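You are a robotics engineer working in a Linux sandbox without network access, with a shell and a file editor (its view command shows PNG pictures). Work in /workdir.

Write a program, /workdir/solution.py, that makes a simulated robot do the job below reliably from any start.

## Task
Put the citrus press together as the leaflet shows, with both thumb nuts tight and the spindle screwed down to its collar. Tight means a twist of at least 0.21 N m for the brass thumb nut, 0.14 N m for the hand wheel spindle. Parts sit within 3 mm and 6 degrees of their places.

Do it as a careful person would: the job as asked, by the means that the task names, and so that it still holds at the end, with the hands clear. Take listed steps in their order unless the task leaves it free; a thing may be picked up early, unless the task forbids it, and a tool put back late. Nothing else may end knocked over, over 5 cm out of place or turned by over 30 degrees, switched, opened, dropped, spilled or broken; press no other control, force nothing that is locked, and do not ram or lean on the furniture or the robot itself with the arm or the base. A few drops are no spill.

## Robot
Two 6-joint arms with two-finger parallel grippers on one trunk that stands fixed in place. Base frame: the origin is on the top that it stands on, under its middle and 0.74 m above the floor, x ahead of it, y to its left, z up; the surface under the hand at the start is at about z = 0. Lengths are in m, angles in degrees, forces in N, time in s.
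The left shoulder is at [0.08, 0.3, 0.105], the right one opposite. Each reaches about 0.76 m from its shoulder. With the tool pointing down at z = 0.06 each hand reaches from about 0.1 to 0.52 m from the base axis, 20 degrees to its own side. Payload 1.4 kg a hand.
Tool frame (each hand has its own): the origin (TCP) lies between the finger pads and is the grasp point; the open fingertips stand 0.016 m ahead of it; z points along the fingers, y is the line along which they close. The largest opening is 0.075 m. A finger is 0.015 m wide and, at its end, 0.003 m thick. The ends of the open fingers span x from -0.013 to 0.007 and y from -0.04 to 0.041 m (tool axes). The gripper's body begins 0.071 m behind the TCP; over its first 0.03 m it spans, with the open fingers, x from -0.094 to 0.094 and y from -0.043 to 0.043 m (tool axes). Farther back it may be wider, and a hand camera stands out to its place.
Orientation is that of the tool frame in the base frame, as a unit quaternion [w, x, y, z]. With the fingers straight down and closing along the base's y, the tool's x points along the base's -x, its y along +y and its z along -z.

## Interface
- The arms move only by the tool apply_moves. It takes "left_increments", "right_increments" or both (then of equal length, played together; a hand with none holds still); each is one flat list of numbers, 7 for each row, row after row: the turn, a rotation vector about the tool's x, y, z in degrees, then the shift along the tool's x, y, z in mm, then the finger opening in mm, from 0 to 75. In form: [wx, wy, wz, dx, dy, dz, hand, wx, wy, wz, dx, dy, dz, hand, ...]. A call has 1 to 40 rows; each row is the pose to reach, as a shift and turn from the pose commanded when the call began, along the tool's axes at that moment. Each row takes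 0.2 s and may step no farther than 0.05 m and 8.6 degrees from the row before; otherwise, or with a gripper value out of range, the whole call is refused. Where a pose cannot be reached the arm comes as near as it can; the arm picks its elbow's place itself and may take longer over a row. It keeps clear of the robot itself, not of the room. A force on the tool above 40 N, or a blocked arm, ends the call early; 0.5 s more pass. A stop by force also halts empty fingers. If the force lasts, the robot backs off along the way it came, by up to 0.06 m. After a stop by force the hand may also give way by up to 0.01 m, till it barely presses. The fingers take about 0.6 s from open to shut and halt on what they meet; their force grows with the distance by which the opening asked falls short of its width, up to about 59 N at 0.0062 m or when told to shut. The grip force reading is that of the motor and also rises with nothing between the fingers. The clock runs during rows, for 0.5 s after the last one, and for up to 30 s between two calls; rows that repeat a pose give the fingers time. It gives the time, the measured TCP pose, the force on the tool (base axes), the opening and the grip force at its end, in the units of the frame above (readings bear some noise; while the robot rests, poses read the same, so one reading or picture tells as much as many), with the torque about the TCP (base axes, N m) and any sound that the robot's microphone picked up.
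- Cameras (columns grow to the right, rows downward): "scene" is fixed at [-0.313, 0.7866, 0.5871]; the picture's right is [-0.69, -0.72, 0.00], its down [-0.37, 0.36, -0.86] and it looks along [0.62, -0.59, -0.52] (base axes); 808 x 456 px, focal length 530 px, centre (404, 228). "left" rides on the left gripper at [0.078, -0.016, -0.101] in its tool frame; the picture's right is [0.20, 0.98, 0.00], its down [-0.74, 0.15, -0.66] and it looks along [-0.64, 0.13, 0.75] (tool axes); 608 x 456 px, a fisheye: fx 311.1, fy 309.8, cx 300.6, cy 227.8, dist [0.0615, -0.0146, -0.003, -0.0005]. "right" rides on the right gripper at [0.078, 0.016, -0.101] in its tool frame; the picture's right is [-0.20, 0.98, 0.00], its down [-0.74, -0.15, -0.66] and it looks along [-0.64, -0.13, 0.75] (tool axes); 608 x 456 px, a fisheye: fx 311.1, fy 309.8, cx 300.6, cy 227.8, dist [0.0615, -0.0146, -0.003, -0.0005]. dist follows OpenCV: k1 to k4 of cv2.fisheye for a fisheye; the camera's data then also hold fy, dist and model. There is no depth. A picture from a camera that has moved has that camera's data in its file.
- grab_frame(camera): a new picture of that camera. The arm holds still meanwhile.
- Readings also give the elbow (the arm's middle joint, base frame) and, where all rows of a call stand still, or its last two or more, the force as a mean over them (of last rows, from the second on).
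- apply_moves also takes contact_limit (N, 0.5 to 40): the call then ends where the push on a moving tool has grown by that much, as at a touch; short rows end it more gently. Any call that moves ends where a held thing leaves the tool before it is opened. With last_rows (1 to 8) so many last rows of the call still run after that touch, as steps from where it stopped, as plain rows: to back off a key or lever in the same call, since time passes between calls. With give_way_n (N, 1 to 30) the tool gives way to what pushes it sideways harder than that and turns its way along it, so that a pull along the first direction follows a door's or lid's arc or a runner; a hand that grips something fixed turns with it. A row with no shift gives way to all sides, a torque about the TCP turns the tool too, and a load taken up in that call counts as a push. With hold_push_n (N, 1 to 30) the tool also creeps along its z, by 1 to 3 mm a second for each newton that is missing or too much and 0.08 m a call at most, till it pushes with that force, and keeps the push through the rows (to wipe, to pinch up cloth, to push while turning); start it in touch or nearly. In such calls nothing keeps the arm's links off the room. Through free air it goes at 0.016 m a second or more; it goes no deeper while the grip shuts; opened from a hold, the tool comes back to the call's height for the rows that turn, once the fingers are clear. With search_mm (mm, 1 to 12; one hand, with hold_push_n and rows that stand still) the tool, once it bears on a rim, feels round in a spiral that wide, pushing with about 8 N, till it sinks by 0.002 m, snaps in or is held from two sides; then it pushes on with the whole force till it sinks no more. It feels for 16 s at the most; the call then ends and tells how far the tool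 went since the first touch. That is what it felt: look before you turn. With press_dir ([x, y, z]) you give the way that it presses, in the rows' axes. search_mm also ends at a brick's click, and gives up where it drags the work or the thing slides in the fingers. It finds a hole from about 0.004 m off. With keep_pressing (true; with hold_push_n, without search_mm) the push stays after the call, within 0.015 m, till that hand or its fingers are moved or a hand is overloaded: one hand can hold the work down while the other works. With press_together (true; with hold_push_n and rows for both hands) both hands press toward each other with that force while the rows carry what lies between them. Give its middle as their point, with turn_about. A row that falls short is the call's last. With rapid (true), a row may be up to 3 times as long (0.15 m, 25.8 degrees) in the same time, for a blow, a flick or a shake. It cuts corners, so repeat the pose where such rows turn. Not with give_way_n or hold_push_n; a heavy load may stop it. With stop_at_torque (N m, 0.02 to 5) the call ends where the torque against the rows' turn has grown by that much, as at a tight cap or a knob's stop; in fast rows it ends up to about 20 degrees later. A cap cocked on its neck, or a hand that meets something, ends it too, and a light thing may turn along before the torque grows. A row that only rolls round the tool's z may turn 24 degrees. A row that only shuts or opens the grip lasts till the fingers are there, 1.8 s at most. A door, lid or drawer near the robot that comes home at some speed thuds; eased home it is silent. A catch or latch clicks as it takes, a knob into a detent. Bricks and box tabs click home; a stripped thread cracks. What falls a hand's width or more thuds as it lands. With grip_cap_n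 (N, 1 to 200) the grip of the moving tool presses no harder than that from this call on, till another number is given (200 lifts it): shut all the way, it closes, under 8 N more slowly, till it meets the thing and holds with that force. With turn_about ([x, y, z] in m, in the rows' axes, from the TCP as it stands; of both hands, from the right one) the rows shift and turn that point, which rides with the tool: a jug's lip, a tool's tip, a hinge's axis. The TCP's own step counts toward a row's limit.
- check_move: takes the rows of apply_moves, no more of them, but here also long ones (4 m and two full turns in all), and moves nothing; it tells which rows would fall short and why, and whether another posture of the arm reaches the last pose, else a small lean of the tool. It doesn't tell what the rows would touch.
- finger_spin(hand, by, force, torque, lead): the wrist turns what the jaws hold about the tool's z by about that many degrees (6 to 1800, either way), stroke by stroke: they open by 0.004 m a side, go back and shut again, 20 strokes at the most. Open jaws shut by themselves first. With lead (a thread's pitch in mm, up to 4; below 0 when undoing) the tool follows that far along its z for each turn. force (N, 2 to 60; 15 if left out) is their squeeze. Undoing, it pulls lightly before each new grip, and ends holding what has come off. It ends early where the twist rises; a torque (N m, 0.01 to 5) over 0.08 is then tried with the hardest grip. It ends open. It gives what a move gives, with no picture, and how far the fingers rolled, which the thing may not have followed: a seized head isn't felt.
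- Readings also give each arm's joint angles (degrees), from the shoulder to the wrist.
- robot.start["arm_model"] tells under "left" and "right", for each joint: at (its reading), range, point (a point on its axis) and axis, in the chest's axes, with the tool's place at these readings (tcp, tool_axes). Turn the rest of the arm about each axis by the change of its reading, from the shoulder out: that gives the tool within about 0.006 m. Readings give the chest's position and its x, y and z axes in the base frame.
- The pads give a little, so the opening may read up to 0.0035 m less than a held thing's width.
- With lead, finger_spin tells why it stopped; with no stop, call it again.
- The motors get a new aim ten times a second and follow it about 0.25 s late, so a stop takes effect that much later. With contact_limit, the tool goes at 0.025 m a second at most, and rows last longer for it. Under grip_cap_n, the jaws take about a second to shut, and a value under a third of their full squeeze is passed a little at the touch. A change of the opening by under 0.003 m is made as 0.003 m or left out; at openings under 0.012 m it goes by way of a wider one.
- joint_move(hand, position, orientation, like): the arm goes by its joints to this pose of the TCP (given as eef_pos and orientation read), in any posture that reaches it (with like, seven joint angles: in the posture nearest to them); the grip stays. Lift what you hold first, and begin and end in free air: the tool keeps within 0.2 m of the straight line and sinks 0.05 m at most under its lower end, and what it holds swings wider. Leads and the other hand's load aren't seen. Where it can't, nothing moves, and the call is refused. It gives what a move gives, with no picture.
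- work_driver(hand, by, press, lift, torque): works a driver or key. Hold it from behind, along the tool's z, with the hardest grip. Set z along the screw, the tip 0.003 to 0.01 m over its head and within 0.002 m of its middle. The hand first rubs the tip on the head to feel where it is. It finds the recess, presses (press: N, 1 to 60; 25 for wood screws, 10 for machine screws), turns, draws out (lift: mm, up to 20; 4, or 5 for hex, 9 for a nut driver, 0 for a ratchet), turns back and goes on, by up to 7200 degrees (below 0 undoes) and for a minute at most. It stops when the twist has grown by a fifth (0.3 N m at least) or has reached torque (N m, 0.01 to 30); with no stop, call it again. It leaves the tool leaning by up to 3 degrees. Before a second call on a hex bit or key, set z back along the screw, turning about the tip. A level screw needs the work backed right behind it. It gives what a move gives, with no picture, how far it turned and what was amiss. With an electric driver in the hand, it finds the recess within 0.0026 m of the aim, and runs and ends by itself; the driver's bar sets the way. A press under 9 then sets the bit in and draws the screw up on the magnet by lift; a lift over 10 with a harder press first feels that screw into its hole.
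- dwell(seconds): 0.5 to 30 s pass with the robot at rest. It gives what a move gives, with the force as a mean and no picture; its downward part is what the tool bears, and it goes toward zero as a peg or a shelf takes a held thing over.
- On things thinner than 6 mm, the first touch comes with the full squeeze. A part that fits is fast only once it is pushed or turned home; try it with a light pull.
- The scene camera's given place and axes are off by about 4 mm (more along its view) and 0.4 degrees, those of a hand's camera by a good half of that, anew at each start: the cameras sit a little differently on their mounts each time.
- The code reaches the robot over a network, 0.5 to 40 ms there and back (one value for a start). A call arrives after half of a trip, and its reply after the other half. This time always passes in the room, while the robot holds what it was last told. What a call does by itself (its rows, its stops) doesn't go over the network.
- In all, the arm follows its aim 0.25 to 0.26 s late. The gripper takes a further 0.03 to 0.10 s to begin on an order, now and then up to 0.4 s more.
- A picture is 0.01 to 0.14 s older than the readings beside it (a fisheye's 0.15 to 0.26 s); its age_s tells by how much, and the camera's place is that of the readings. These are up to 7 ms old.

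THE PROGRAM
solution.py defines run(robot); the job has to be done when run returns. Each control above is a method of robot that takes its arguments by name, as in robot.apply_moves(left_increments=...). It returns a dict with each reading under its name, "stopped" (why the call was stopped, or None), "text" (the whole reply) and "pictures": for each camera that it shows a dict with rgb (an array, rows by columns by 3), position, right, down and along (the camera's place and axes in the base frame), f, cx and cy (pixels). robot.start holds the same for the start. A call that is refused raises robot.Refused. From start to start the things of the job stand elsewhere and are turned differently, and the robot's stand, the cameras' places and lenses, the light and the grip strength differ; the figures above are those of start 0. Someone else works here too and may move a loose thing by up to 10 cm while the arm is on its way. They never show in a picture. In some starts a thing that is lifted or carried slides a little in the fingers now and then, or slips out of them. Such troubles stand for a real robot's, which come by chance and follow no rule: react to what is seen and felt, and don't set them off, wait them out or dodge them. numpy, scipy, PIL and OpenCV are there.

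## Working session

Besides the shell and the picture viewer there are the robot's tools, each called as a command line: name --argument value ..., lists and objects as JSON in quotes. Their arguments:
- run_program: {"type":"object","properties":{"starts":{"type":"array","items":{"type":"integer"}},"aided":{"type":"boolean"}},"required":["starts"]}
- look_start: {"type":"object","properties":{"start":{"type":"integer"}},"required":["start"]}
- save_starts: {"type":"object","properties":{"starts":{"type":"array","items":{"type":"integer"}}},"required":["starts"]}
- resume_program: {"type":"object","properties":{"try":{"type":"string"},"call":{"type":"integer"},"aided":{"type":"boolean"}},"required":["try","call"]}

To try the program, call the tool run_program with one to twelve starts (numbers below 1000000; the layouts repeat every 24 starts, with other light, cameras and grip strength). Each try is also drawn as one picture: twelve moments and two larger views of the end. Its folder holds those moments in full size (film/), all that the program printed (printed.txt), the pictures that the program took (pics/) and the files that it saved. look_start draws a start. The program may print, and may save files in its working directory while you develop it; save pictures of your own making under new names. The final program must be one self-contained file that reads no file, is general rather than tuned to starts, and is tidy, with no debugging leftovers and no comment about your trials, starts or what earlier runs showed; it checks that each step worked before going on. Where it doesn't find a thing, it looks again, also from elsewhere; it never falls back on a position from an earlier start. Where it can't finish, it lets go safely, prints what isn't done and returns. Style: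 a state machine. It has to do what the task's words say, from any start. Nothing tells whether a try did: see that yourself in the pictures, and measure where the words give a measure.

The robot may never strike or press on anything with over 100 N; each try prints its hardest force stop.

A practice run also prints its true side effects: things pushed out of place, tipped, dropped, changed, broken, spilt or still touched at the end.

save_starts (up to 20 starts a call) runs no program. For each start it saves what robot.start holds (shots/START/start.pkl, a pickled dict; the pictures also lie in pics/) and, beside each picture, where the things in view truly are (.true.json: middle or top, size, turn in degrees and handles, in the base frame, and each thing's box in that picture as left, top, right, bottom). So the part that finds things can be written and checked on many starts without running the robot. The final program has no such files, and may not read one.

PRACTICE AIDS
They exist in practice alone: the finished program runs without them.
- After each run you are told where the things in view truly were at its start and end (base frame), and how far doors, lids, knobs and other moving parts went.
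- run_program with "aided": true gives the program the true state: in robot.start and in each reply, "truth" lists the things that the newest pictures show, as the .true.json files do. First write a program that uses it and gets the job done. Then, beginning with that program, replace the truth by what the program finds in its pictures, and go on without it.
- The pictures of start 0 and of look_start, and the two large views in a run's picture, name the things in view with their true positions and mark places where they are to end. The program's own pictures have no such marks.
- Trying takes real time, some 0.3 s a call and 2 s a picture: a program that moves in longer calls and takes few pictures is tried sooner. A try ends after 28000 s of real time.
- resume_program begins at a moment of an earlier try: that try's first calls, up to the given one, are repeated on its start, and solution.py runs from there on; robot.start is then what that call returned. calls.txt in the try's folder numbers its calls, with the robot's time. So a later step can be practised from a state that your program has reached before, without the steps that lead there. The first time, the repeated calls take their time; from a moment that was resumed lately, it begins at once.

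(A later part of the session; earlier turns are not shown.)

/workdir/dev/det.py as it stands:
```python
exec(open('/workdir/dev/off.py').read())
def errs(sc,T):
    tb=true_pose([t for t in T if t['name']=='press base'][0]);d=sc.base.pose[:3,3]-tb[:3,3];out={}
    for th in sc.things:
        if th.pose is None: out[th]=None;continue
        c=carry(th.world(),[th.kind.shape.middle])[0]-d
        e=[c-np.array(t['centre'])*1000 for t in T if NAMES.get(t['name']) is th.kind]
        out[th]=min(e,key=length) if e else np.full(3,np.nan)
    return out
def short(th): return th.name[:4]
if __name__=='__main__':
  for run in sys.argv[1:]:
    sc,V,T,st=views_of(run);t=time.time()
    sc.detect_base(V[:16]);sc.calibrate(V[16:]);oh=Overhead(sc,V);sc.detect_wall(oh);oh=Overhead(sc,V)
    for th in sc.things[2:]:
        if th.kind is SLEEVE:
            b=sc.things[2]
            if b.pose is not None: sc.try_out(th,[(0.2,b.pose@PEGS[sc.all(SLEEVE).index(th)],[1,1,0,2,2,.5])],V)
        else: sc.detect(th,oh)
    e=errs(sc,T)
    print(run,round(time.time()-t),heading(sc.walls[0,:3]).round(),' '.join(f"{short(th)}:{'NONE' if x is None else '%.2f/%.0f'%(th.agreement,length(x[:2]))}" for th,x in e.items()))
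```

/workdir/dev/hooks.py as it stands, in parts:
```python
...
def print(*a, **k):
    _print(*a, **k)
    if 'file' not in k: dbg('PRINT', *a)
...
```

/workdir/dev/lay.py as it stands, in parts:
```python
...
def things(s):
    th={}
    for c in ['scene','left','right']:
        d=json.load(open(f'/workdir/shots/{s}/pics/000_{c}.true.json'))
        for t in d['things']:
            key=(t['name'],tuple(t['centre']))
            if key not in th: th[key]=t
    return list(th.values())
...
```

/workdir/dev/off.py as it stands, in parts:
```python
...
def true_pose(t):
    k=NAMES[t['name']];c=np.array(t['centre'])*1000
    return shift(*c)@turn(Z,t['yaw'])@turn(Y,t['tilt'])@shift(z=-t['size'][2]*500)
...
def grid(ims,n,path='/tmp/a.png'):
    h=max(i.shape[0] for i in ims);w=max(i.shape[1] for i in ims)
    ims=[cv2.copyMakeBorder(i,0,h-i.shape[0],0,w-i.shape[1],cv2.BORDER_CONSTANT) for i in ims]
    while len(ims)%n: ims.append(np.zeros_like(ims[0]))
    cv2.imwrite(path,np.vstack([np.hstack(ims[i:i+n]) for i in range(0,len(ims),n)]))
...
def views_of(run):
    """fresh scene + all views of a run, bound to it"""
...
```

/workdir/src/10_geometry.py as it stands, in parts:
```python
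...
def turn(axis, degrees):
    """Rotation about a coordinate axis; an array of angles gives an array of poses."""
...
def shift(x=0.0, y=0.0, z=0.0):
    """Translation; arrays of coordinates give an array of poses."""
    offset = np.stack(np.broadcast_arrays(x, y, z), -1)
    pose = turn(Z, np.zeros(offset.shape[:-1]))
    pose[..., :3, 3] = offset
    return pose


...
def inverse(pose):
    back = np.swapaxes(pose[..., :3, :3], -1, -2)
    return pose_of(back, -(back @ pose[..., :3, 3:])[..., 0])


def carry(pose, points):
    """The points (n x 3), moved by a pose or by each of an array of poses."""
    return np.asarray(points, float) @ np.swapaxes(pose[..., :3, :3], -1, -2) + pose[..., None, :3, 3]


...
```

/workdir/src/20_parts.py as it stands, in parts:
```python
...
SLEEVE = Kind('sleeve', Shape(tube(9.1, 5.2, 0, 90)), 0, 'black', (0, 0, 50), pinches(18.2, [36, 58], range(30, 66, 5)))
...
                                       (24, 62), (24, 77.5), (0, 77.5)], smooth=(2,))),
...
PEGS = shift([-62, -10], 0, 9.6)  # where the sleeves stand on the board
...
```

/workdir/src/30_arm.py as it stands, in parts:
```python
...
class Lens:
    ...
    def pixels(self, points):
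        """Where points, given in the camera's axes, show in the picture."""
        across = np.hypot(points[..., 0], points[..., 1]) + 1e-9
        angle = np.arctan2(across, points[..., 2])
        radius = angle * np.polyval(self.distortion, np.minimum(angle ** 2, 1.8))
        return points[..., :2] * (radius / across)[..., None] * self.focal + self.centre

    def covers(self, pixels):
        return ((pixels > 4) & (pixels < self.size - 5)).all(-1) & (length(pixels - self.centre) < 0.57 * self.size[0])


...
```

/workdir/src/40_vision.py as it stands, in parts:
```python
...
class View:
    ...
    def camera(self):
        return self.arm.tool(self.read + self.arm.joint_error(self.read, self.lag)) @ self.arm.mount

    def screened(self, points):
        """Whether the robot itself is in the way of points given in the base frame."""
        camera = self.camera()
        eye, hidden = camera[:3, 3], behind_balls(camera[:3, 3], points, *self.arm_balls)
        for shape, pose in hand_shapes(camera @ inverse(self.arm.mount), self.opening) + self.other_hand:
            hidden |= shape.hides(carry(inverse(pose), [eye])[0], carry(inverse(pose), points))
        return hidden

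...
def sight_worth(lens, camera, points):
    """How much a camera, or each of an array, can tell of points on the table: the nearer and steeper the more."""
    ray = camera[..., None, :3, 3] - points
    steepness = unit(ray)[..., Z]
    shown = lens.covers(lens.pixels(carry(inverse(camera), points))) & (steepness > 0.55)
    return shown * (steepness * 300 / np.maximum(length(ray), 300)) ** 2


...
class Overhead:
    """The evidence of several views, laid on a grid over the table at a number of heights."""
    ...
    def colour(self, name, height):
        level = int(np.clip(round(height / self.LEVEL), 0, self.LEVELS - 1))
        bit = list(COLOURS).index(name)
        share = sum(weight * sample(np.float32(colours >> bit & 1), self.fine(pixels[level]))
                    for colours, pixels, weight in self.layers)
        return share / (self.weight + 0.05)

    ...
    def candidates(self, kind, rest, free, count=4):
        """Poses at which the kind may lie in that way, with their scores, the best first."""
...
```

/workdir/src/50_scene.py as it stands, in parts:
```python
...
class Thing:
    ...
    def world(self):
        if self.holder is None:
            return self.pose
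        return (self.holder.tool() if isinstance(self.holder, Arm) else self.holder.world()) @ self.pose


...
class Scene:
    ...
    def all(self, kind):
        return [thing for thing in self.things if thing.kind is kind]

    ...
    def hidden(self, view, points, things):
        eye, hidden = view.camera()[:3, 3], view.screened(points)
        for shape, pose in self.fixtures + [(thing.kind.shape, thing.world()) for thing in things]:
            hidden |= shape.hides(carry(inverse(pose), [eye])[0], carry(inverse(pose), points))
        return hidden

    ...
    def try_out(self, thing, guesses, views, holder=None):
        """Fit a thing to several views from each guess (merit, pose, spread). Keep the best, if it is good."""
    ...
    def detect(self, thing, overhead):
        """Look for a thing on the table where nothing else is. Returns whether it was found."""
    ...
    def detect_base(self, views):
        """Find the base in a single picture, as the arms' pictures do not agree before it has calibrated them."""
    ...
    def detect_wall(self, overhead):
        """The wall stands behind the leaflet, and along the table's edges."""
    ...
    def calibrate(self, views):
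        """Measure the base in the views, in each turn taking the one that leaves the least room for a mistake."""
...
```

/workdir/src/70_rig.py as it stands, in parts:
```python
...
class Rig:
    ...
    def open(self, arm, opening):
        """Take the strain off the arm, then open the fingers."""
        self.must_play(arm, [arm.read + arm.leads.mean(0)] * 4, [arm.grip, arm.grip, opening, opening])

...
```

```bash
        dbg('  sits', off, 'tilt %.1f' % tilt, found, tr(thing.name, 0.03))
        if step.twist and not thing.fitted:
            return self.choose
        thing.fitted = length(off) < 2.7 and tilt < 5
        if not thing.fitted:
            raise Setback(f'the {thing.name} sits {length(off):.1f} mm and {tilt:.0f} degrees off')
        self.steps.pop(0)
        self.shunned, self.setbacks = [], 0
        return self.choose

    def recover(self):
        """After a setback: get the hand free, and see what has become of the part."""
        errand, rig = self.errand, self.rig
        if not self.scene.wall_found:
            return self.find_base
        if not errand or not errand.arm:
            return self.choose
        arm, thing = errand.arm, errand.thing
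        if arm.load:
            if not self.holding():
                arm.load, thing.dropped = None, True
                self.scene.put(thing, thing.world(), None, np.zeros(6))
                rig.open(arm, gape(errand.hold.width))
                self.withdraw(arm, thing)
                return self.lose(thing)
            errand.attempts += 1
            rig.glide(arm, [shift(z=max(errand.clear - thing.world()[Z, 3], 0)) @ arm.tool()], 8)
            errand.watched = False
            return self.deliver if errand.attempts < 3 else self.set_aside
        self.shunned.append((arm, errand.hold))
        self.errand = None
        rig.open(arm, max(arm.opening, gape(errand.hold.width)))
        if length(arm.tool()[:3, 3] - thing.world()[:3, 3]) < thing.kind.shape.size + 60:
            self.withdraw(arm, thing)
        return self.choose

    def set_aside(self):
        """Pick a spot on the table for a part that the hand cannot fit as it holds it."""
        errand, hold = self.errand, self.present_hold()
        self.shunned.append((errand.arm, errand.hold))
        for spot in self.planner.spots(errand.thing):
            if self.planner.placings(errand.arm, errand.thing, spot, [hold])[1].max() > 20:
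                errand.spot, errand.attempts = spot, 0
                return self.deliver
        raise Setback(f'there is no spot to set the {errand.thing.name} down')

    def finish(self):
        for arm in self.scene.arms:
            self.rig.park(arm)
        print('The press is put together.')

    def give_up(self):
        """Say what is not done, set down what is in the hand, and draw the arms in."""
        print('Not done:', ', '.join(step.kind.name for step in self.steps))
        if self.errand and self.errand.arm and self.errand.arm.load:
            state = self.set_aside
            while state != self.choose:
                state = state()
        for arm in self.scene.arms:
            self.rig.park(arm)


def run(robot):
    job = Job(robot)
    job.run(job.get_up)
E
python3 - <<'E'
def sub(p,a,b):
    s=open(p).read();assert a in s,(p,a);open(p,'w').write(s.replace(a,b,1))
sub('/workdir/src/80_lookout.py','''    def visit(self, arm, q):
        try:
            self.rig.travel(arm, q, OPEN)
        except Setback:
            return False
        self.views.append(self.rig.look(arm))
        return True
''','''    def go(self, arm, q):
        """Take an arm to a viewpoint, if there is a way."""
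        try:
            stops = self.planner.route(arm, q)
        except Setback:
            return False
        self.rig.follow(arm, stops, OPEN)
        return True

    def visit(self, arm, q):
        arrived = self.go(arm, q)
        if arrived:
            self.views.append(self.rig.look(arm))
        return arrived
''')
sub('/workdir/dev/hooks.py',"'relay' * (e.step is None)","'relay' * (e.spot is not None)")
sub('/workdir/dev/hooks.py',"        if job.errand and job.errand.step and job.steps: job.errand.step = job.steps[0]\n","")
s=open('/workdir/dev/feas.py').read()
s=s.replace("goal=sc.base.pose@step.seat;gr=step.narrows[0]-step.seat[2,3]+8","goal=Place(sc.base.pose@step.seat,step.narrows[0]-step.seat[2,3]+7,step.twist>0)")
s=s.replace("pl.transfer(th,th.world(),LIFT,goal,gr)","pl.transfer(th,Place(th.world()),goal)").replace("pl.stopover(th,LIFT,goal,gr)","pl.stopover(th,Place(th.world()),goal)").replace("sp[1][2,3]","sp[1].world[2,3]").replace("sc.put(th,goal,","sc.put(th,goal.world,")
s=s.replace("        sc.put(th,goal.world","        if step.twist:\n            b=pl.best_swing(th,goal,[]);out.append('(%s%d %d)'%(b[0].name[0],angle_between(b[1].tool[:3,2],-np.eye(3)[2]).round(),b[3].max()) if b else '(NOSWING)')\n        sc.put(th,goal.world")
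s=s.replace("    if sp.pose is not None: sp.pose=None","    if sp.pose is not None: sp.pose=None")
open('/workdir/dev/feas.py','w').write(s)
E
./build.sh dev; sed -i 's/print(s,round(time.time()-t0),. ..join(out),flush=True)/print(s,round(time.time()-t0)," ".join(out[-7:]),flush=True)/' dev/feas.py; (python3 dev/feas.py 0 1 2 3 6 7 8 9 10 11 > /tmp/f1 2>&1 &  python3 dev/det.py 011_start2{4,5,6,7,8,9} 011_start3{0,1,2,3,4,5} 012_start0 > /tmp/f2 2>&1; wait); cat /tmp/f1 /tmp/f2
```

```text
2279 solution.py
0 2 yoke:l38/38 nut:r44/36 (r60 120) nut:l38/36 (l52 112) spin? (r76 120)
1 2 yoke:l38/38 nut:l44/31 (l44 75) nut:l44/34 (l52 112) spin? (r92 127)
2 1 yoke:l38/37 nut:l44/36 (r60 112) nut:l44/35 (l44 97) spin? (l68 112)
3 1 yoke:l38/38 nut:r44/36 (l60 120) nut:r38/36 (r52 112) spin? (l84 127)
6 11 YOKE:relay9s/27/z50 nut:l38/34 (l52 105) nut:l44/35 (l52 105) spin? (r92 127)
7 1 yoke:l38/37 nut:l44/35 (r60 120) nut:l44/35 (l52 105) spin? (r84 127)
8 2 yoke:l38/37 nut:l44/36 (l44 105) nut:l44/36 (l60 112) spin? (r92 127)
9 2 yoke:l44/32 nut:r44/35 (r60 120) nut:l44/35 (l68 112) spin? (r84 127)
10 1 yoke:r32/37 nut:r44/36 (l68 120) nut:r44/35 (r52 105) spin? (l84 127)
11 1 yoke:l38/37 nut:l44/35 (r68 120) nut:l44/24 (r68 90) spin? (r84 120)
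011_start24 19 -1.0 base:0.00/0 leaf:0.59/6 peg :0.62/1 yoke:0.57/1 siev:0.73/1 cone:0.58/2 nut:0.71/2 nut:0.60/2 slee:0.59/1 slee:0.57/1 spin:NONE crad:0.71/2 funn:0.56/2 cup:0.51/2 dome:0.36/4
011_start25 16 -0.0 base:0.00/0 leaf:0.55/3 peg :0.76/1 yoke:0.68/1 siev:0.61/2 cone:0.71/1 nut:0.80/1 nut:0.69/2 slee:0.75/1 slee:0.70/1 spin:0.34/2 crad:0.75/1 funn:0.59/1 cup:0.59/2 dome:0.49/1
011_start26 16 -0.0 base:0.00/0 leaf:0.65/3 peg :0.75/0 yoke:0.70/2 siev:0.64/4 cone:0.61/2 nut:0.78/1 nut:0.64/1 slee:0.65/1 slee:0.66/1 spin:0.38/2 crad:0.78/3 funn:0.67/0 cup:0.57/4 dome:0.49/3
011_start27 17 -0.0 base:0.00/0 leaf:0.66/4 peg :0.78/3 yoke:0.66/2 siev:0.82/2 cone:0.69/2 nut:0.83/3 nut:0.78/1 slee:0.75/2 slee:0.69/2 spin:0.35/4 crad:0.70/2 funn:0.66/1 cup:0.69/2 dome:0.46/4
011_start28 12 -45.0 base:0.00/0 leaf:0.58/5 peg :0.67/4 yoke:0.53/2 siev:0.74/2 cone:0.68/4 nut:0.81/2 nut:0.74/2 slee:0.65/3 slee:0.72/4 spin:0.35/4 crad:0.73/1 funn:0.65/3 cup:0.62/3 dome:0.45/5
011_start29 14 -45.0 base:0.00/0 leaf:0.62/3 peg :0.66/4 yoke:0.64/5 siev:0.77/2 cone:0.65/6 nut:0.79/2 nut:0.71/6 slee:0.73/4 slee:0.79/4 spin:0.45/4 crad:0.64/6 funn:0.66/5 cup:0.61/4 dome:0.69/4
011_start30 18 1.0 base:0.00/0 leaf:0.63/2 peg :0.74/2 yoke:0.68/1 siev:0.71/1 cone:0.63/1 nut:0.81/3 nut:0.74/1 slee:0.67/1 slee:0.60/2 spin:0.43/4 crad:0.72/1 funn:0.71/2 cup:0.65/2 dome:0.67/2
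011_start31 16 -0.0 base:0.00/0 leaf:0.63/3 peg :0.81/3 yoke:0.69/1 siev:0.76/2 cone:0.62/1 nut:0.85/1 nut:0.80/2 slee:0.62/3 slee:0.72/3 spin:0.34/1 crad:0.74/1 funn:0.52/4 cup:0.65/1 dome:0.56/3
011_start32 14 -0.0 base:0.00/0 leaf:0.64/4 peg :0.73/2 yoke:0.69/1 siev:0.79/1 cone:0.64/2 nut:0.87/2 nut:0.82/3 slee:0.74/1 slee:0.70/1 spin:0.38/3 crad:0.74/3 funn:0.68/1 cup:0.70/1 dome:0.56/3
011_start33 8 -47.0 base:0.00/0 leaf:0.71/7 peg :0.41/6 yoke:0.47/5 siev:0.76/3 cone:0.66/3 nut:0.77/3 nut:0.70/13 slee:0.52/6 slee:0.55/6 spin:0.47/603 crad:0.42/13 funn:0.70/4 cup:0.53/4 dome:0.50/7
011_start34 17 -0.0 base:0.00/0 leaf:0.64/2 peg :0.74/2 yoke:0.64/0 siev:0.69/2 cone:0.61/3 nut:0.86/1 nut:0.76/2 slee:0.77/2 slee:0.78/2 spin:0.43/2 crad:0.70/1 funn:0.51/2 cup:0.62/1 dome:0.61/3
011_start35 15 -0.0 base:0.00/0 leaf:0.66/4 peg :0.65/1 yoke:0.54/3 siev:0.62/2 cone:0.64/1 nut:0.73/1 nut:0.67/1 slee:0.58/2 slee:0.56/2 spin:NONE crad:0.57/2 funn:0.49/2 cup:0.55/3 dome:0.52/2
012_start0 18 -0.0 base:0.00/0 leaf:0.61/6 peg :0.72/2 yoke:0.70/2 siev:0.97/2 cone:0.65/1 nut:0.65/3 nut:0.64/1 slee:0.75/2 slee:0.72/2 spin:0.40/2 crad:0.74/4 funn:0.71/1 cup:0.41/1 dome:0.62/4
```

```bash
cd /workdir; cat > /tmp/t.py <<'E'
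exec(open('/workdir/dev/det.py').read().split("if __name__")[0])
ims=[]
for run in ('011_start24','011_start35','011_start33'):
    sc,V,T,st=views_of(run)
    sc.detect_base(V[:16]);sc.calibrate(V[16:]);oh=Overhead(sc,V);sc.detect_wall(oh);oh=Overhead(sc,V)
    for th in sc.things[2:10]:
        if th.kind is SLEEVE:
            sc.try_out(th,[(0.2,sc.things[2].pose@PEGS[sc.all(SLEEVE).index(th)],[1,1,0,2,2,.5])],V)
        else: sc.detect(th,oh)
    t=[t for t in T if 'spindle' in t['name']][0];c=np.array(t['centre'])*1000
    print(run,c,t['tilt'],[(round(float(m),2),carry(p,[SPINDLE.shape.middle])[0].round()) for m,p in oh.candidates(SPINDLE,SPINDLE.rests[0],sc.free)])
    x,y=((c[:2]-oh.low)/3).astype(int);col=oh.colour('black',23);col=np.pad(col,40)[y:y+80,x:x+80]
    ims.append(cv2.resize(np.dstack([(col*255).clip(0,255).astype(np.uint8)]*3),(240,240)))
    vs=sorted(V,key=lambda v:-sight_worth(v.lens,v.camera(),c[None])[0]*~sc.hidden(v,c[None]+[0,0,30],[])[0])[:3]
    for v in vs:
        u=v.lens.pixels(carry(inverse(v.camera()),[c]))[0].astype(int);ims.append(cv2.resize(np.pad(v.rgb[:,:,::-1],((60,60),(60,60),(0,0)))[u[1]:u[1]+120,u[0]:u[0]+120],(240,240)))
grid(ims,4)
E
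rm -f /tmp/a.png; python3 /tmp/t.py
```

```text
011_start24 [ 220. -296.   16.] 72 [(0.15, array([ 164., -133.,   15.])), (0.12, array([ 155., -121.,   15.])), (0.11, array([ 132., -137.,   15.])), (0.11, array([ 390., -736.,   15.]))]
011_start35 [569.  37.  16.] 72 [(0.17, array([203., 384.,  15.])), (0.15, array([450., 296.,  15.])), (0.14, array([  61., -218.,   15.])), (0.13, array([156., 473.,  15.]))]
011_start33 [ 206. -214.   16.] 72 [(0.18, array([ 493., -103.,   15.])), (0.16, array([99., 95., 15.])), (0.15, array([ 82., 357.,  15.])), (0.14, array([ 239., -233.,   15.]))]
```

View /tmp/a.png

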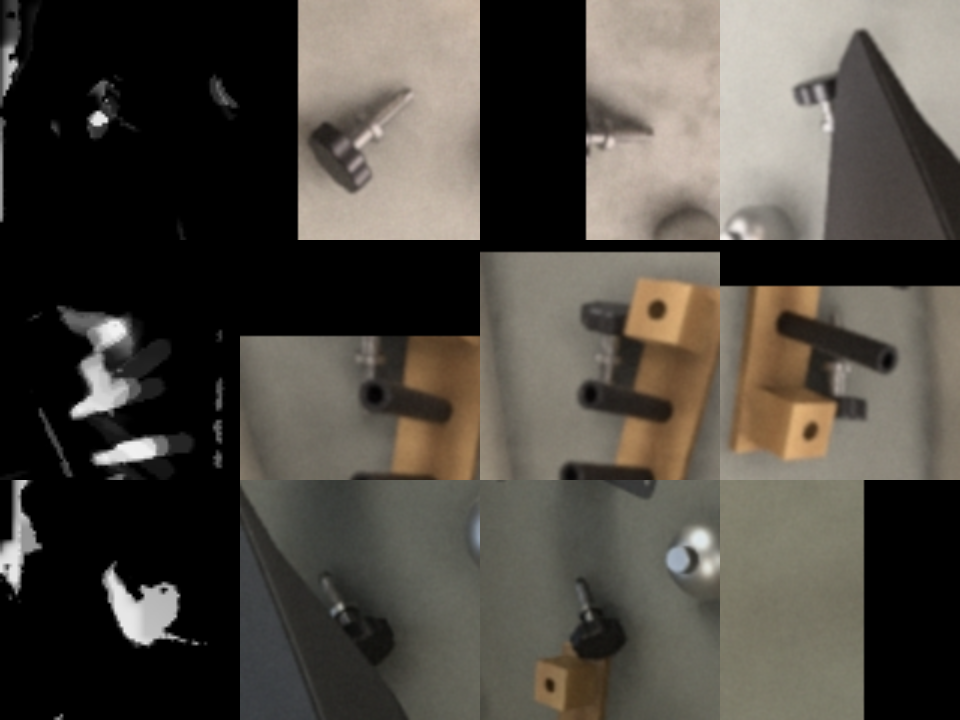

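```bash
cd /workdir; cat > /tmp/t.py <<'E'
exec(open('/workdir/dev/det.py').read().split("if __name__")[0])
for run in ['011_start%d'%i for i in (24,25,26,27,28,29,30,31,32,34)]:
    sc,V,T,st=views_of(run)
    sc.detect_base(V[:16]);sc.calibrate(V[16:]);oh=Overhead(sc,V)
    t=[t for t in T if 'spindle' in t['name']][0];tb=true_pose([t for t in T if t['name']=='press base'][0]);c=np.array(t['centre'])*1000+sc.base.pose[:3,3]-tb[:3,3]
    th=sc.all(SPINDLE)[0]
    G=[(0.2,shift(c[0],c[1])@turn(Z,a)@shift(-37)@SPINDLE.rests[0],[.7,.7,8,3,3,.4]) for a in range(0,360,20)]
    sc.try_out(th,G,V)
    P=carry(th.world(),[(0,0,70),(0,10,70),(0,-10,70),(-10,0,70)]);out=[]
    for v,(col,pix,w) in zip(oh.views,oh.layers):
        cam=v.camera()
        if sight_worth(v.lens,cam,P).min()<=0 or v.screened(P).any(): continue
        u=v.lens.pixels(carry(inverse(cam),P)).astype(int)
        r,g,b=cv2.split(np.log(cv2.GaussianBlur(v.rgb.astype(np.float32),(0,0),1)+4));tn=np.dstack([g,r-g,b-g])
        tab=pix[0][cv2.resize(w.astype(np.float32),pix.shape[2:0:-1])>0.02];tab=tab[v.lens.covers(tab)].astype(int)
        out.append(np.median(tn[u[:,1],u[:,0]],0)-np.median(tn[tab[:,1],tab[:,0]],0))
    out=np.array(out);print(run,round(th.agreement,2),len(out),out.min(0),np.median(out,0),out.max(0))
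E
python3 /tmp/t.py
```

```text
011_start24 0.36 2 [-0.68 -0.01  0.02] [-0.56 -0.01  0.05] [-0.43 -0.01  0.08]
011_start25 0.34 6 [-1.59  0.    0.02] [-0.65  0.01  0.05] [-0.48  0.03  0.07]
011_start26 0.37 6 [-1.17 -0.02  0.01] [-0.87  0.01  0.06] [-0.29  0.06  0.08]
011_start27 0.37 4 [-0.91 -0.01 -0.01] [-0.88  0.02  0.01] [-0.79  0.04  0.12]
011_start28 0.35 2 [-1.62  0.09 -0.18] [-1.42  0.13 -0.11] [-1.23  0.17 -0.05]
011_start29 0.44 3 [-1.33  0.02 -0.09] [-1.27  0.05  0.02] [-0.8   0.13  0.06]
011_start30 0.4 5 [-1.35 -0.03 -0.01] [-1.17 -0.    0.03] [-0.46  0.03  0.09]
011_start31 0.34 8 [-1.57 -0.03  0.02] [-1.34  0.    0.03] [-1.05  0.03  0.06]
011_start32 0.3 4 [-1.44  0.02 -0.02] [-0.91  0.03  0.03] [-0.64  0.07  0.05]
011_start34 0.39 4 [-1.46  0.03 -0.02] [-1.23  0.03  0.01] [-0.76  0.05  0.02]
```

```bash
cd /workdir; ls; wc -l src/*.py dev/*.py; cat build.sh; free -m
```

```text
__pycache__
build.sh
dev
pics
runs
shots
solution.py
src
start0
    30 src/00_head.py
   221 src/10_geometry.py
   111 src/20_parts.py
   204 src/30_arm.py
   229 src/40_vision.py
   332 src/50_scene.py
   302 src/60_planner.py
   155 src/70_rig.py
    78 src/80_lookout.py
   495 src/90_job.py
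    77 dev/ba.py
    16 dev/camfit.py
    21 dev/det.py
    23 dev/dims.py
    43 dev/em2.py
    11 dev/em3.py
    18 dev/em4.py
    14 dev/em5.py
    30 dev/errmodel.py
    26 dev/fake.py
    21 dev/feas.py
    72 dev/fit0.py
   122 dev/hooks.py
    18 dev/jl.py
    32 dev/kin.py
    40 dev/lay.py
    97 dev/lib0.py
    62 dev/off.py
    56 dev/plan0.py
    28 dev/prof.py
    17 dev/see.py
    22 dev/show.py
    27 dev/survey_opt.py
    12 dev/t1.py
    39 dev/t2.py
    44 dev/t3.py
    24 dev/t4.py
    28 dev/t5.py
    19 dev/t6.py
    47 dev/t7.py
    42 dev/t8.py
   101 dev/vis0.py
    48 dev/x1.py
  3454 total
#!/bin/bash
# ./build.sh            -> final solution.py
# ./build.sh dev [test] -> solution.py with logging hooks (and a test file)
cd /workdir
cat src/*.py > solution.py
if [ "$1" = dev ]; then cat dev/hooks.py $2 >> solution.py; fi
python3 -m py_compile solution.py && wc -l solution.py
               total        used        free      shared  buff/cache   available
Mem:            3984         326        3425          13         455        3658
Swap:              0           0           0
```

```bash
cd /workdir; cat src/00_head.py src/10_geometry.py src/20_parts.py
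```

```text
"""Put the citrus press together with two arms.

The program is a state machine (class Job, at the end). It rests on three layers:

* Scene: a Kalman filter over the arms' calibration and the pose of every part. It is fed by
  fitting the parts' outlines to the edges in the hand cameras' pictures.
* Planner: grasps, viewpoints and routes that keep clear of everything in the scene.
* Rig: motion with allowance for the joints' friction, and pictures.

Lengths are in mm and angles in degrees. Poses are 4 x 4 matrices. A twist is a rotation vector
followed by a shift.
"""
from dataclasses import dataclass, field
from functools import lru_cache

import cv2
import numpy as np
from scipy.ndimage import distance_transform_edt
from scipy.sparse.csgraph import dijkstra
from scipy.spatial import ConvexHull
from scipy.spatial.transform import Rotation

cv2.setNumThreads(1)
RANDOM = np.random.default_rng(0)


class Setback(Exception):
    """A step did not work; the state machine decides how to go on."""


# ---------------------------------------------------------------------------------------------
# Poses and solids
# ---------------------------------------------------------------------------------------------
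X, Y, Z = 0, 1, 2


def turn(axis, degrees):
    """Rotation about a coordinate axis; an array of angles gives an array of poses."""
    angle = np.radians(degrees)
    i, j = (axis + 1) % 3, (axis + 2) % 3
    pose = np.zeros(np.shape(angle) + (4, 4))
    pose[..., axis, axis] = pose[..., 3, 3] = 1
    pose[..., i, i] = pose[..., j, j] = np.cos(angle)
    pose[..., j, i] = np.sin(angle)
    pose[..., i, j] = -pose[..., j, i]
    return pose


def shift(x=0.0, y=0.0, z=0.0):
    """Translation; arrays of coordinates give an array of poses."""
    offset = np.stack(np.broadcast_arrays(x, y, z), -1)
    pose = turn(Z, np.zeros(offset.shape[:-1]))
    pose[..., :3, 3] = offset
    return pose


def pose_of(rotation, position):
    pose = shift(*np.moveaxis(np.asarray(position, float), -1, 0))
    pose[..., :3, :3] = rotation
    return pose


def inverse(pose):
    back = np.swapaxes(pose[..., :3, :3], -1, -2)
    return pose_of(back, -(back @ pose[..., :3, 3:])[..., 0])


def carry(pose, points):
    """The points (n x 3), moved by a pose or by each of an array of poses."""
    return np.asarray(points, float) @ np.swapaxes(pose[..., :3, :3], -1, -2) + pose[..., None, :3, 3]


def twisted(twist):
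    twist = np.asarray(twist, float)
    return pose_of(Rotation.from_rotvec(twist[..., :3], degrees=True).as_matrix(), twist[..., 3:])


def twist_of(pose):
    spin = Rotation.from_matrix(pose[..., :3, :3]).as_rotvec(degrees=True)
    return np.concatenate([spin, pose[..., :3, 3]], -1)


def adjoint(pose):
    """The matrix that takes a twist in the pose's own axes to the outer frame."""
    rotation = pose[:3, :3]
    lever = np.radians(np.cross(pose[:3, 3], rotation.T).T)
    return np.block([[rotation, np.zeros((3, 3))], [lever, rotation]])


def length(vectors):
    return np.sqrt(np.einsum('...i,...i', vectors, vectors))


def unit(vectors):
    return vectors / np.maximum(length(vectors), 1e-9)[..., None]


def heading(vector):
    return np.degrees(np.arctan2(vector[..., 1], vector[..., 0]))


def angle_between(a, b):
    return np.degrees(np.arccos(np.clip((unit(a) * unit(b)).sum(-1), -1, 1)))


def along(start, end, spacing):
    """Points spread over a straight edge, with its direction at each."""
    count = max(1, int(round(length(end - start) / spacing)))
    points = start + ((np.arange(count) + 0.5) / count)[:, None] * (end - start)
    return points, np.tile(unit(end - start), (count, 1))


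SKIN = 0.8  # a surface this near before a point does not hide it


class Lathe:
    """A solid of revolution, from its closed (radius, height) profile, running anticlockwise.

    The corners listed in `smooth` are rounded and show no edge.
    """

    def __init__(self, profile, x=0.0, smooth=()):
        self.profile = np.array(profile, float)
        self.at = np.array([x, 0.0, 0.0])
        self.smooth = smooth
        self.low = self.profile[:, 1].min()
        self.radius, self.high = self.profile.max(0)
        inside = np.zeros((int(2 * (self.high - self.low)) + 201, int(2 * self.radius) + 101), np.uint8)
        cv2.fillPoly(inside, [np.round(2 * (self.profile + [0, 50 - self.low])).astype(np.int32)], 1)
        self.gaps = (distance_transform_edt(1 - inside) - distance_transform_edt(inside)) / 2

    def corners(self):
        return self.at + [(x, y, z) for x in (-self.radius, self.radius)
                          for y in (-self.radius, self.radius) for z in (self.low, self.high)]

    def gap(self, points):
        """Distance of the points from the solid (true up to 50 mm, below zero inside)."""
        row = np.clip(2 * (points[:, 2] - self.low) + 100.5, 0, self.gaps.shape[0] - 1)
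        column = np.minimum(2 * np.hypot(points[:, 0] - self.at[0], points[:, 1]) + 0.5, self.gaps.shape[1] - 1)
        return self.gaps[row.astype(int), column.astype(int)]

    def outline(self, eye, spacing):
        """Points and directions along the rims, and along the flanks as seen from the eye."""
        pieces, eye = [], eye - self.at
        for index, (radius, height) in enumerate(self.profile):
            if radius > 0 and index not in self.smooth:
                count = 4 * max(2, int(round(np.pi * radius / spacing / 2)))
                angle = (np.arange(count) + 0.5) * 2 * np.pi / count
                cos, sin = np.cos(angle), np.sin(angle)
                pieces.append((np.c_[radius * cos, radius * sin, np.full(count, height)], np.c_[-sin, cos, 0 * sin]))
        for (r0, z0), (r1, z1) in zip(self.profile, self.profile[1:]):
            if z1 - z0 < 1.5 or r0 + r1 == 0:
                continue
            grazing = (r0 + (r1 - r0) * (eye[2] - z0) / (z1 - z0)) / max(np.hypot(eye[0], eye[1]), 1e-6)
            if abs(grazing) < 1:
                for angle in np.arctan2(eye[1], eye[0]) + np.arccos(grazing) * np.array([1, -1]):
                    cos, sin = np.cos(angle), np.sin(angle)
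                    pieces.append(along(np.array([r0 * cos, r0 * sin, z0]), np.array([r1 * cos, r1 * sin, z1]), spacing))
        points, directions = map(np.vstack, zip(*pieces))
        return points + self.at, directions

    def hides(self, eye, points):
        """Whether the solid lies between the eye and each point."""
        ray, eye = points - eye, eye - self.at
        reach = length(ray)[:, None]
        dx, dy, dz = (ray / reach).T[:, :, None]
        (r0, z0), (r1, z1) = self.profile.T, np.roll(self.profile, -1, 0).T
        flat = z0 == z1
        slope = (r1 - r0) / np.where(flat, 1, z1 - z0)
        radius = r0 + slope * (eye[2] - z0)
        a = dx * dx + dy * dy - (slope * dz) ** 2
        b = eye[0] * dx + eye[1] * dy - radius * slope * dz
        root = b * b - a * (eye[0] ** 2 + eye[1] ** 2 - radius ** 2)
        with np.errstate(divide='ignore', invalid='ignore'):
            run = (z0 - eye[2]) / dz
            hit = flat & (run > 0) & (run < reach - SKIN)
            across = np.hypot(eye[0] + run * dx, eye[1] + run * dy)
            hit &= (across - r0) * (across - r1) < 0
            for sign in (1, -1):
                run = (sign * np.sqrt(root) - b) / a
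                height = eye[2] + run * dz
                hit |= ~flat & (run > 0) & (run < reach - SKIN) & ((height - z0) * (height - z1) < 0)
        return hit.any(1)


class Block:
    """A convex solid with flat faces, from its corners."""

    def __init__(self, corners):
        self.points = np.array(corners, float)
        self.faces = np.unique(ConvexHull(self.points).equations.round(6), axis=0)
        touching = np.abs(self.points @ self.faces[:, :3].T + self.faces[:, 3]) < 1e-2
        self.edges = np.argwhere(np.triu(touching.astype(int) @ touching.T >= 2, 1))

    def corners(self):
        return self.points

    def gap(self, points):
        return (points @ self.faces[:, :3].T + self.faces[:, 3]).max(1)

    def outline(self, eye, spacing):
        return tuple(map(np.vstack, zip(*[along(*self.points[edge], spacing) for edge in self.edges])))

    def hides(self, eye, points):
        ray = points - eye
        reach = length(ray)
        closing = (ray / reach[:, None]) @ self.faces[:, :3].T
        run = -(self.faces[:, :3] @ eye + self.faces[:, 3]) / np.where(closing == 0, 1e-12, closing)
        enter = np.where(closing < 0, run, 0).max(1)
        return enter < np.minimum(np.where(closing < 0, np.inf, run).min(1), reach) - SKIN


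def box(x, y, z):
    return Block([(i, j, k) for i in x for j in y for k in z])


def tube(outer, inner, low, high, x=0.0):
    return Lathe([(inner, low), (outer, low), (outer, high), (inner, high)], x)


class Shape:
    """A rigid thing made of solids."""

    def __init__(self, *solids):
        self.solids = solids
        corners = np.vstack([solid.corners() for solid in solids])
        self.low, self.high = corners.min(0), corners.max(0)
        self.middle = (self.low + self.high) / 2
        self.size = length(self.high - self.low) / 2

    def gap(self, points):
        return np.min([solid.gap(points) for solid in self.solids], 0)

    def hides(self, eye, points):
        ray = unit(points - eye)
        passing = np.flatnonzero(length(np.cross(ray, self.middle - eye)) < self.size)
        hidden = np.zeros(len(points), bool)
        if len(passing):
            hidden[passing] = np.any([solid.hides(eye, points[passing]) for solid in self.solids], 0)
        return hidden

    def edges(self, eye, spacing):
        return tuple(map(np.vstack, zip(*[solid.outline(eye, spacing) for solid in self.solids])))

    def outline(self, eye, spacing):
        """The edge points that the thing itself does not hide, with their directions."""
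        points, directions = self.edges(eye, spacing)
        shown = ~self.hides(eye, points)
        return points[shown], directions[shown]


# ---------------------------------------------------------------------------------------------
# The parts. Each has its origin in the middle of its underside, with z up as it is fitted.
# ---------------------------------------------------------------------------------------------
POST = 72.0  # the posts stand this far to either side of the base's middle
POST_THREAD, POST_TOP = 226.0, 241.0


def pointing(azimuth, tilt):
    """Tool orientation with the fingers tilted from straight down toward an azimuth."""
    return turn(Z, azimuth) @ turn(Y, 180 - np.asarray(tilt, float))


@dataclass(eq=False)
class Hold:
    """A way to hold a part: the tool's pose in the part's axes, and the width between the fingers."""
    tool: np.ndarray
    width: float
    drawback: float


def pinches(width, floors, tilts, places=(shift(),), drawback=0.0):
    """Holds that lean toward the x axis of each place, with the fingertips down to each floor."""
    return [Hold(place @ shift(z=floor + 7 * np.cos(np.radians(tilt)) + 8 * np.sin(np.radians(abs(tilt))))
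                 @ pointing(0, tilt) @ shift(1, 0, -9), width, drawback + abs(tilt) / 30)
            for place in places for floor in floors for tilt in tilts]


@dataclass(eq=False)
class Kind:
    name: str
    shape: Shape
    period: float = 0  # it looks the same after this turn about z; 0 if it is round
    colour: str = 'steel'
    patch: tuple = (0, 0, 0)  # a point of the part near which that colour shows from above
    holds: list = ()
    rests: list = field(default_factory=lambda: [shift()])  # how it may lie on the table
    agreement: float = 0.3  # at least this share of its outline meets edges in a picture that shows it

    def turns(self):
        """The turns about z that make no difference."""
        return turn(Z, np.arange(0, 360, self.period or 7.5))


def post(x):
    return Lathe([(0, 16), (8.9, 16), (8.9, 112), (4.95, 112), (4.95, POST_THREAD), (3.5, POST_THREAD),
                  (3.5, POST_TOP), (0, POST_TOP)], x)


STEEP, LEANING = range(-20, 41, 10), (0, 10, 20, 26, 32, 38, 44, 52, 60, 68)
BASE = Kind('base', Shape(box((-95, 95), (-60, 60), (0, 16)), tube(32.4, 28.9, 16, 20.4), post(POST), post(-POST)),
            180, 'green', (0, 0, 16))
CUP = Kind('cup', Shape(Lathe([(0, 0), (25.6, 0), (29, 50), (26.8, 50), (23.6, 2), (0, 2)])),
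           holds=pinches(56, [30], STEEP))
SIEVE = Kind('sieve', Shape(Lathe([(0, 0), (18.8, 0), (26.5, 14), (29.5, 14), (29.5, 26), (26.3, 26), (16.4, 2.6),
                                   (0, 2.6)])), 0, 'yellow', (0, 0, 20), pinches(59, [16], STEEP))
CRADLE = Kind('cradle', Shape(tube(39.8, 32, 0, 12), tube(12.7, 5.4, 0, 12, POST), tube(12.7, 5.4, 0, 12, -POST),
                              box((38, 61), (-7.9, 7.9), (1, 11.4)), box((-61, -38), (-7.9, 7.9), (1, 11.4))), 180,
              holds=pinches(8, [2.5], LEANING, [turn(Z, around) @ shift(35.6) @ turn(Z, side)
                                                for around in range(45, 136, 15) for side in (90, -90)]))
FUNNEL = Kind('funnel', Shape(Lathe([(9.8, 0), (13.8, 0), (13.8, 6), (30.5, 22), (30.5, 28), (36, 28), (36, 44),
                                     (33, 44), (33, 31), (27.2, 31), (27.2, 24), (9.8, 7)])),
              holds=pinches(3.5, [33.5], STEEP, shift(y=[34.1, -34.1])))
CONE = Kind('cone', Shape(Lathe([(0, 0), (31.5, 0), (31.5, 3), (22.6, 3), (22.6, 24), (17.5, 33.8), (8.1, 39.4),
                                 (0, 41)], smooth=(4, 5, 6))), 0, 'orange', (0, 0, 20), pinches(45, [13.5], STEEP))
DOME = Kind('dome', Shape(Lathe([(0, 0), (30.5, 0), (30.5, 25.5), (24.4, 37.4), (22, 39.8), (9.8, 45.3), (9.8, 58),
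                                 (0, 58)], smooth=(2, 3, 4))), holds=pinches(19.6, [47], STEEP))
SLEEVE = Kind('sleeve', Shape(tube(9.1, 5.2, 0, 90)), 0, 'black', (0, 0, 50), pinches(18.2, [36, 58], range(30, 66, 5)))
YOKE = Kind('yoke', Shape(tube(17, 5.9, 0, 14), tube(12.6, 5.3, 0, 14, POST), tube(12.6, 5.3, 0, 14, -POST),
                          box((14, 62), (-8, 8), (1, 13.5)), box((-62, -14), (-8, 8), (1, 13.5))),
            180, 'green', (0, 0, 12),
            pinches(34, [2.5], LEANING, turn(Z, [-29, -15, 0, 15, 29]), 1)
            + pinches(16, [2.5], LEANING, shift([-36, 36]), 1.5)
            + pinches(25, [2.5], LEANING, [shift(x) @ turn(Z, skew) for x in (-POST, POST) for skew in (-20, 0, 20)], 9))
NUT = Kind('nut', Shape(Lathe([(3.7, 0), (8.6, 0), (8.6, 5.7), (14, 5.7), (14, 15.3), (3.7, 15.3)])),
           0, 'brass', (0, 0, 12), pinches(28, [4.5], LEANING))
SPINDLE = Kind('spindle', Shape(Lathe([(0, 0), (3.4, 0), (5, 4), (5, 36), (12, 36), (12, 42), (5, 42), (5, 62),
                                       (24, 62), (24, 77.5), (0, 77.5)], smooth=(2,))),
               0, 'black', (0, 0, 69), pinches(48, [58], range(36, 101, 8)), [shift(z=3.6) @ turn(Y, 73.5)], 0.22)
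BOARD = Kind('peg board', Shape(box((-85, 85), (-28, 28), (0, 9.6)), box((35, 75), (-20, 20), (9.6, 50))),
             360, 'beech', (55, 0, 48))
PEGS = shift([-62, -10], 0, 9.6)  # where the sleeves stand on the board
PERCHES = {YOKE: shift(55, 0, 50), NUT: shift(64, 9, 50)}  # where these can rest on the board's block
LEAFLET = Kind('leaflet', Shape(  # a wedge, with the green plan that is printed on its front
    Block([(x, y, z) for x in (-210, 210) for y, z in ((-96, 0), (40, 265), (96, 0))]),
    Block([(x, y + depth, z) for x in (66, 176) for y, z in ((-91.4, 9), (-60.1, 70)) for depth in (-0.5, 4)])),
    360, 'green', (84, -85, 22))


@dataclass(eq=False)
class Step:
    """A step of the leaflet: a part and its seat, in the base's axes."""
    kind: Kind
    seat: np.ndarray
    narrows: tuple  # the heights at which it has to find its way in, from the top down
    play: float  # how far to the side it may be there
    twist: float = 0  # N m for a tight thread
    pitch: float = 0


STEPS = [Step(CUP, shift(z=18), (20.4,), 3),
         Step(SIEVE, shift(z=54), (68,), 4),
         Step(CRADLE, shift(z=112), (POST_TOP, POST_THREAD), 1.8),
         Step(FUNNEL, shift(z=96), (124,), 4),
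         Step(CONE, shift(z=127), (140,), 1.5),
         Step(DOME, shift(z=130), (168,), 4),
         *(Step(SLEEVE, shift(x, 0, 124), (POST_TOP, POST_THREAD), 1.6) for x in (POST, -POST)),
         Step(YOKE, shift(z=214), (POST_TOP, POST_THREAD), 1.7),
         *(Step(NUT, shift(x, 0, 228), (POST_TOP,), 1, 0.21, 1.25) for x in (POST, -POST)),
         Step(SPINDLE, shift(z=192), (228,), 2, 0.14, 3)]
```

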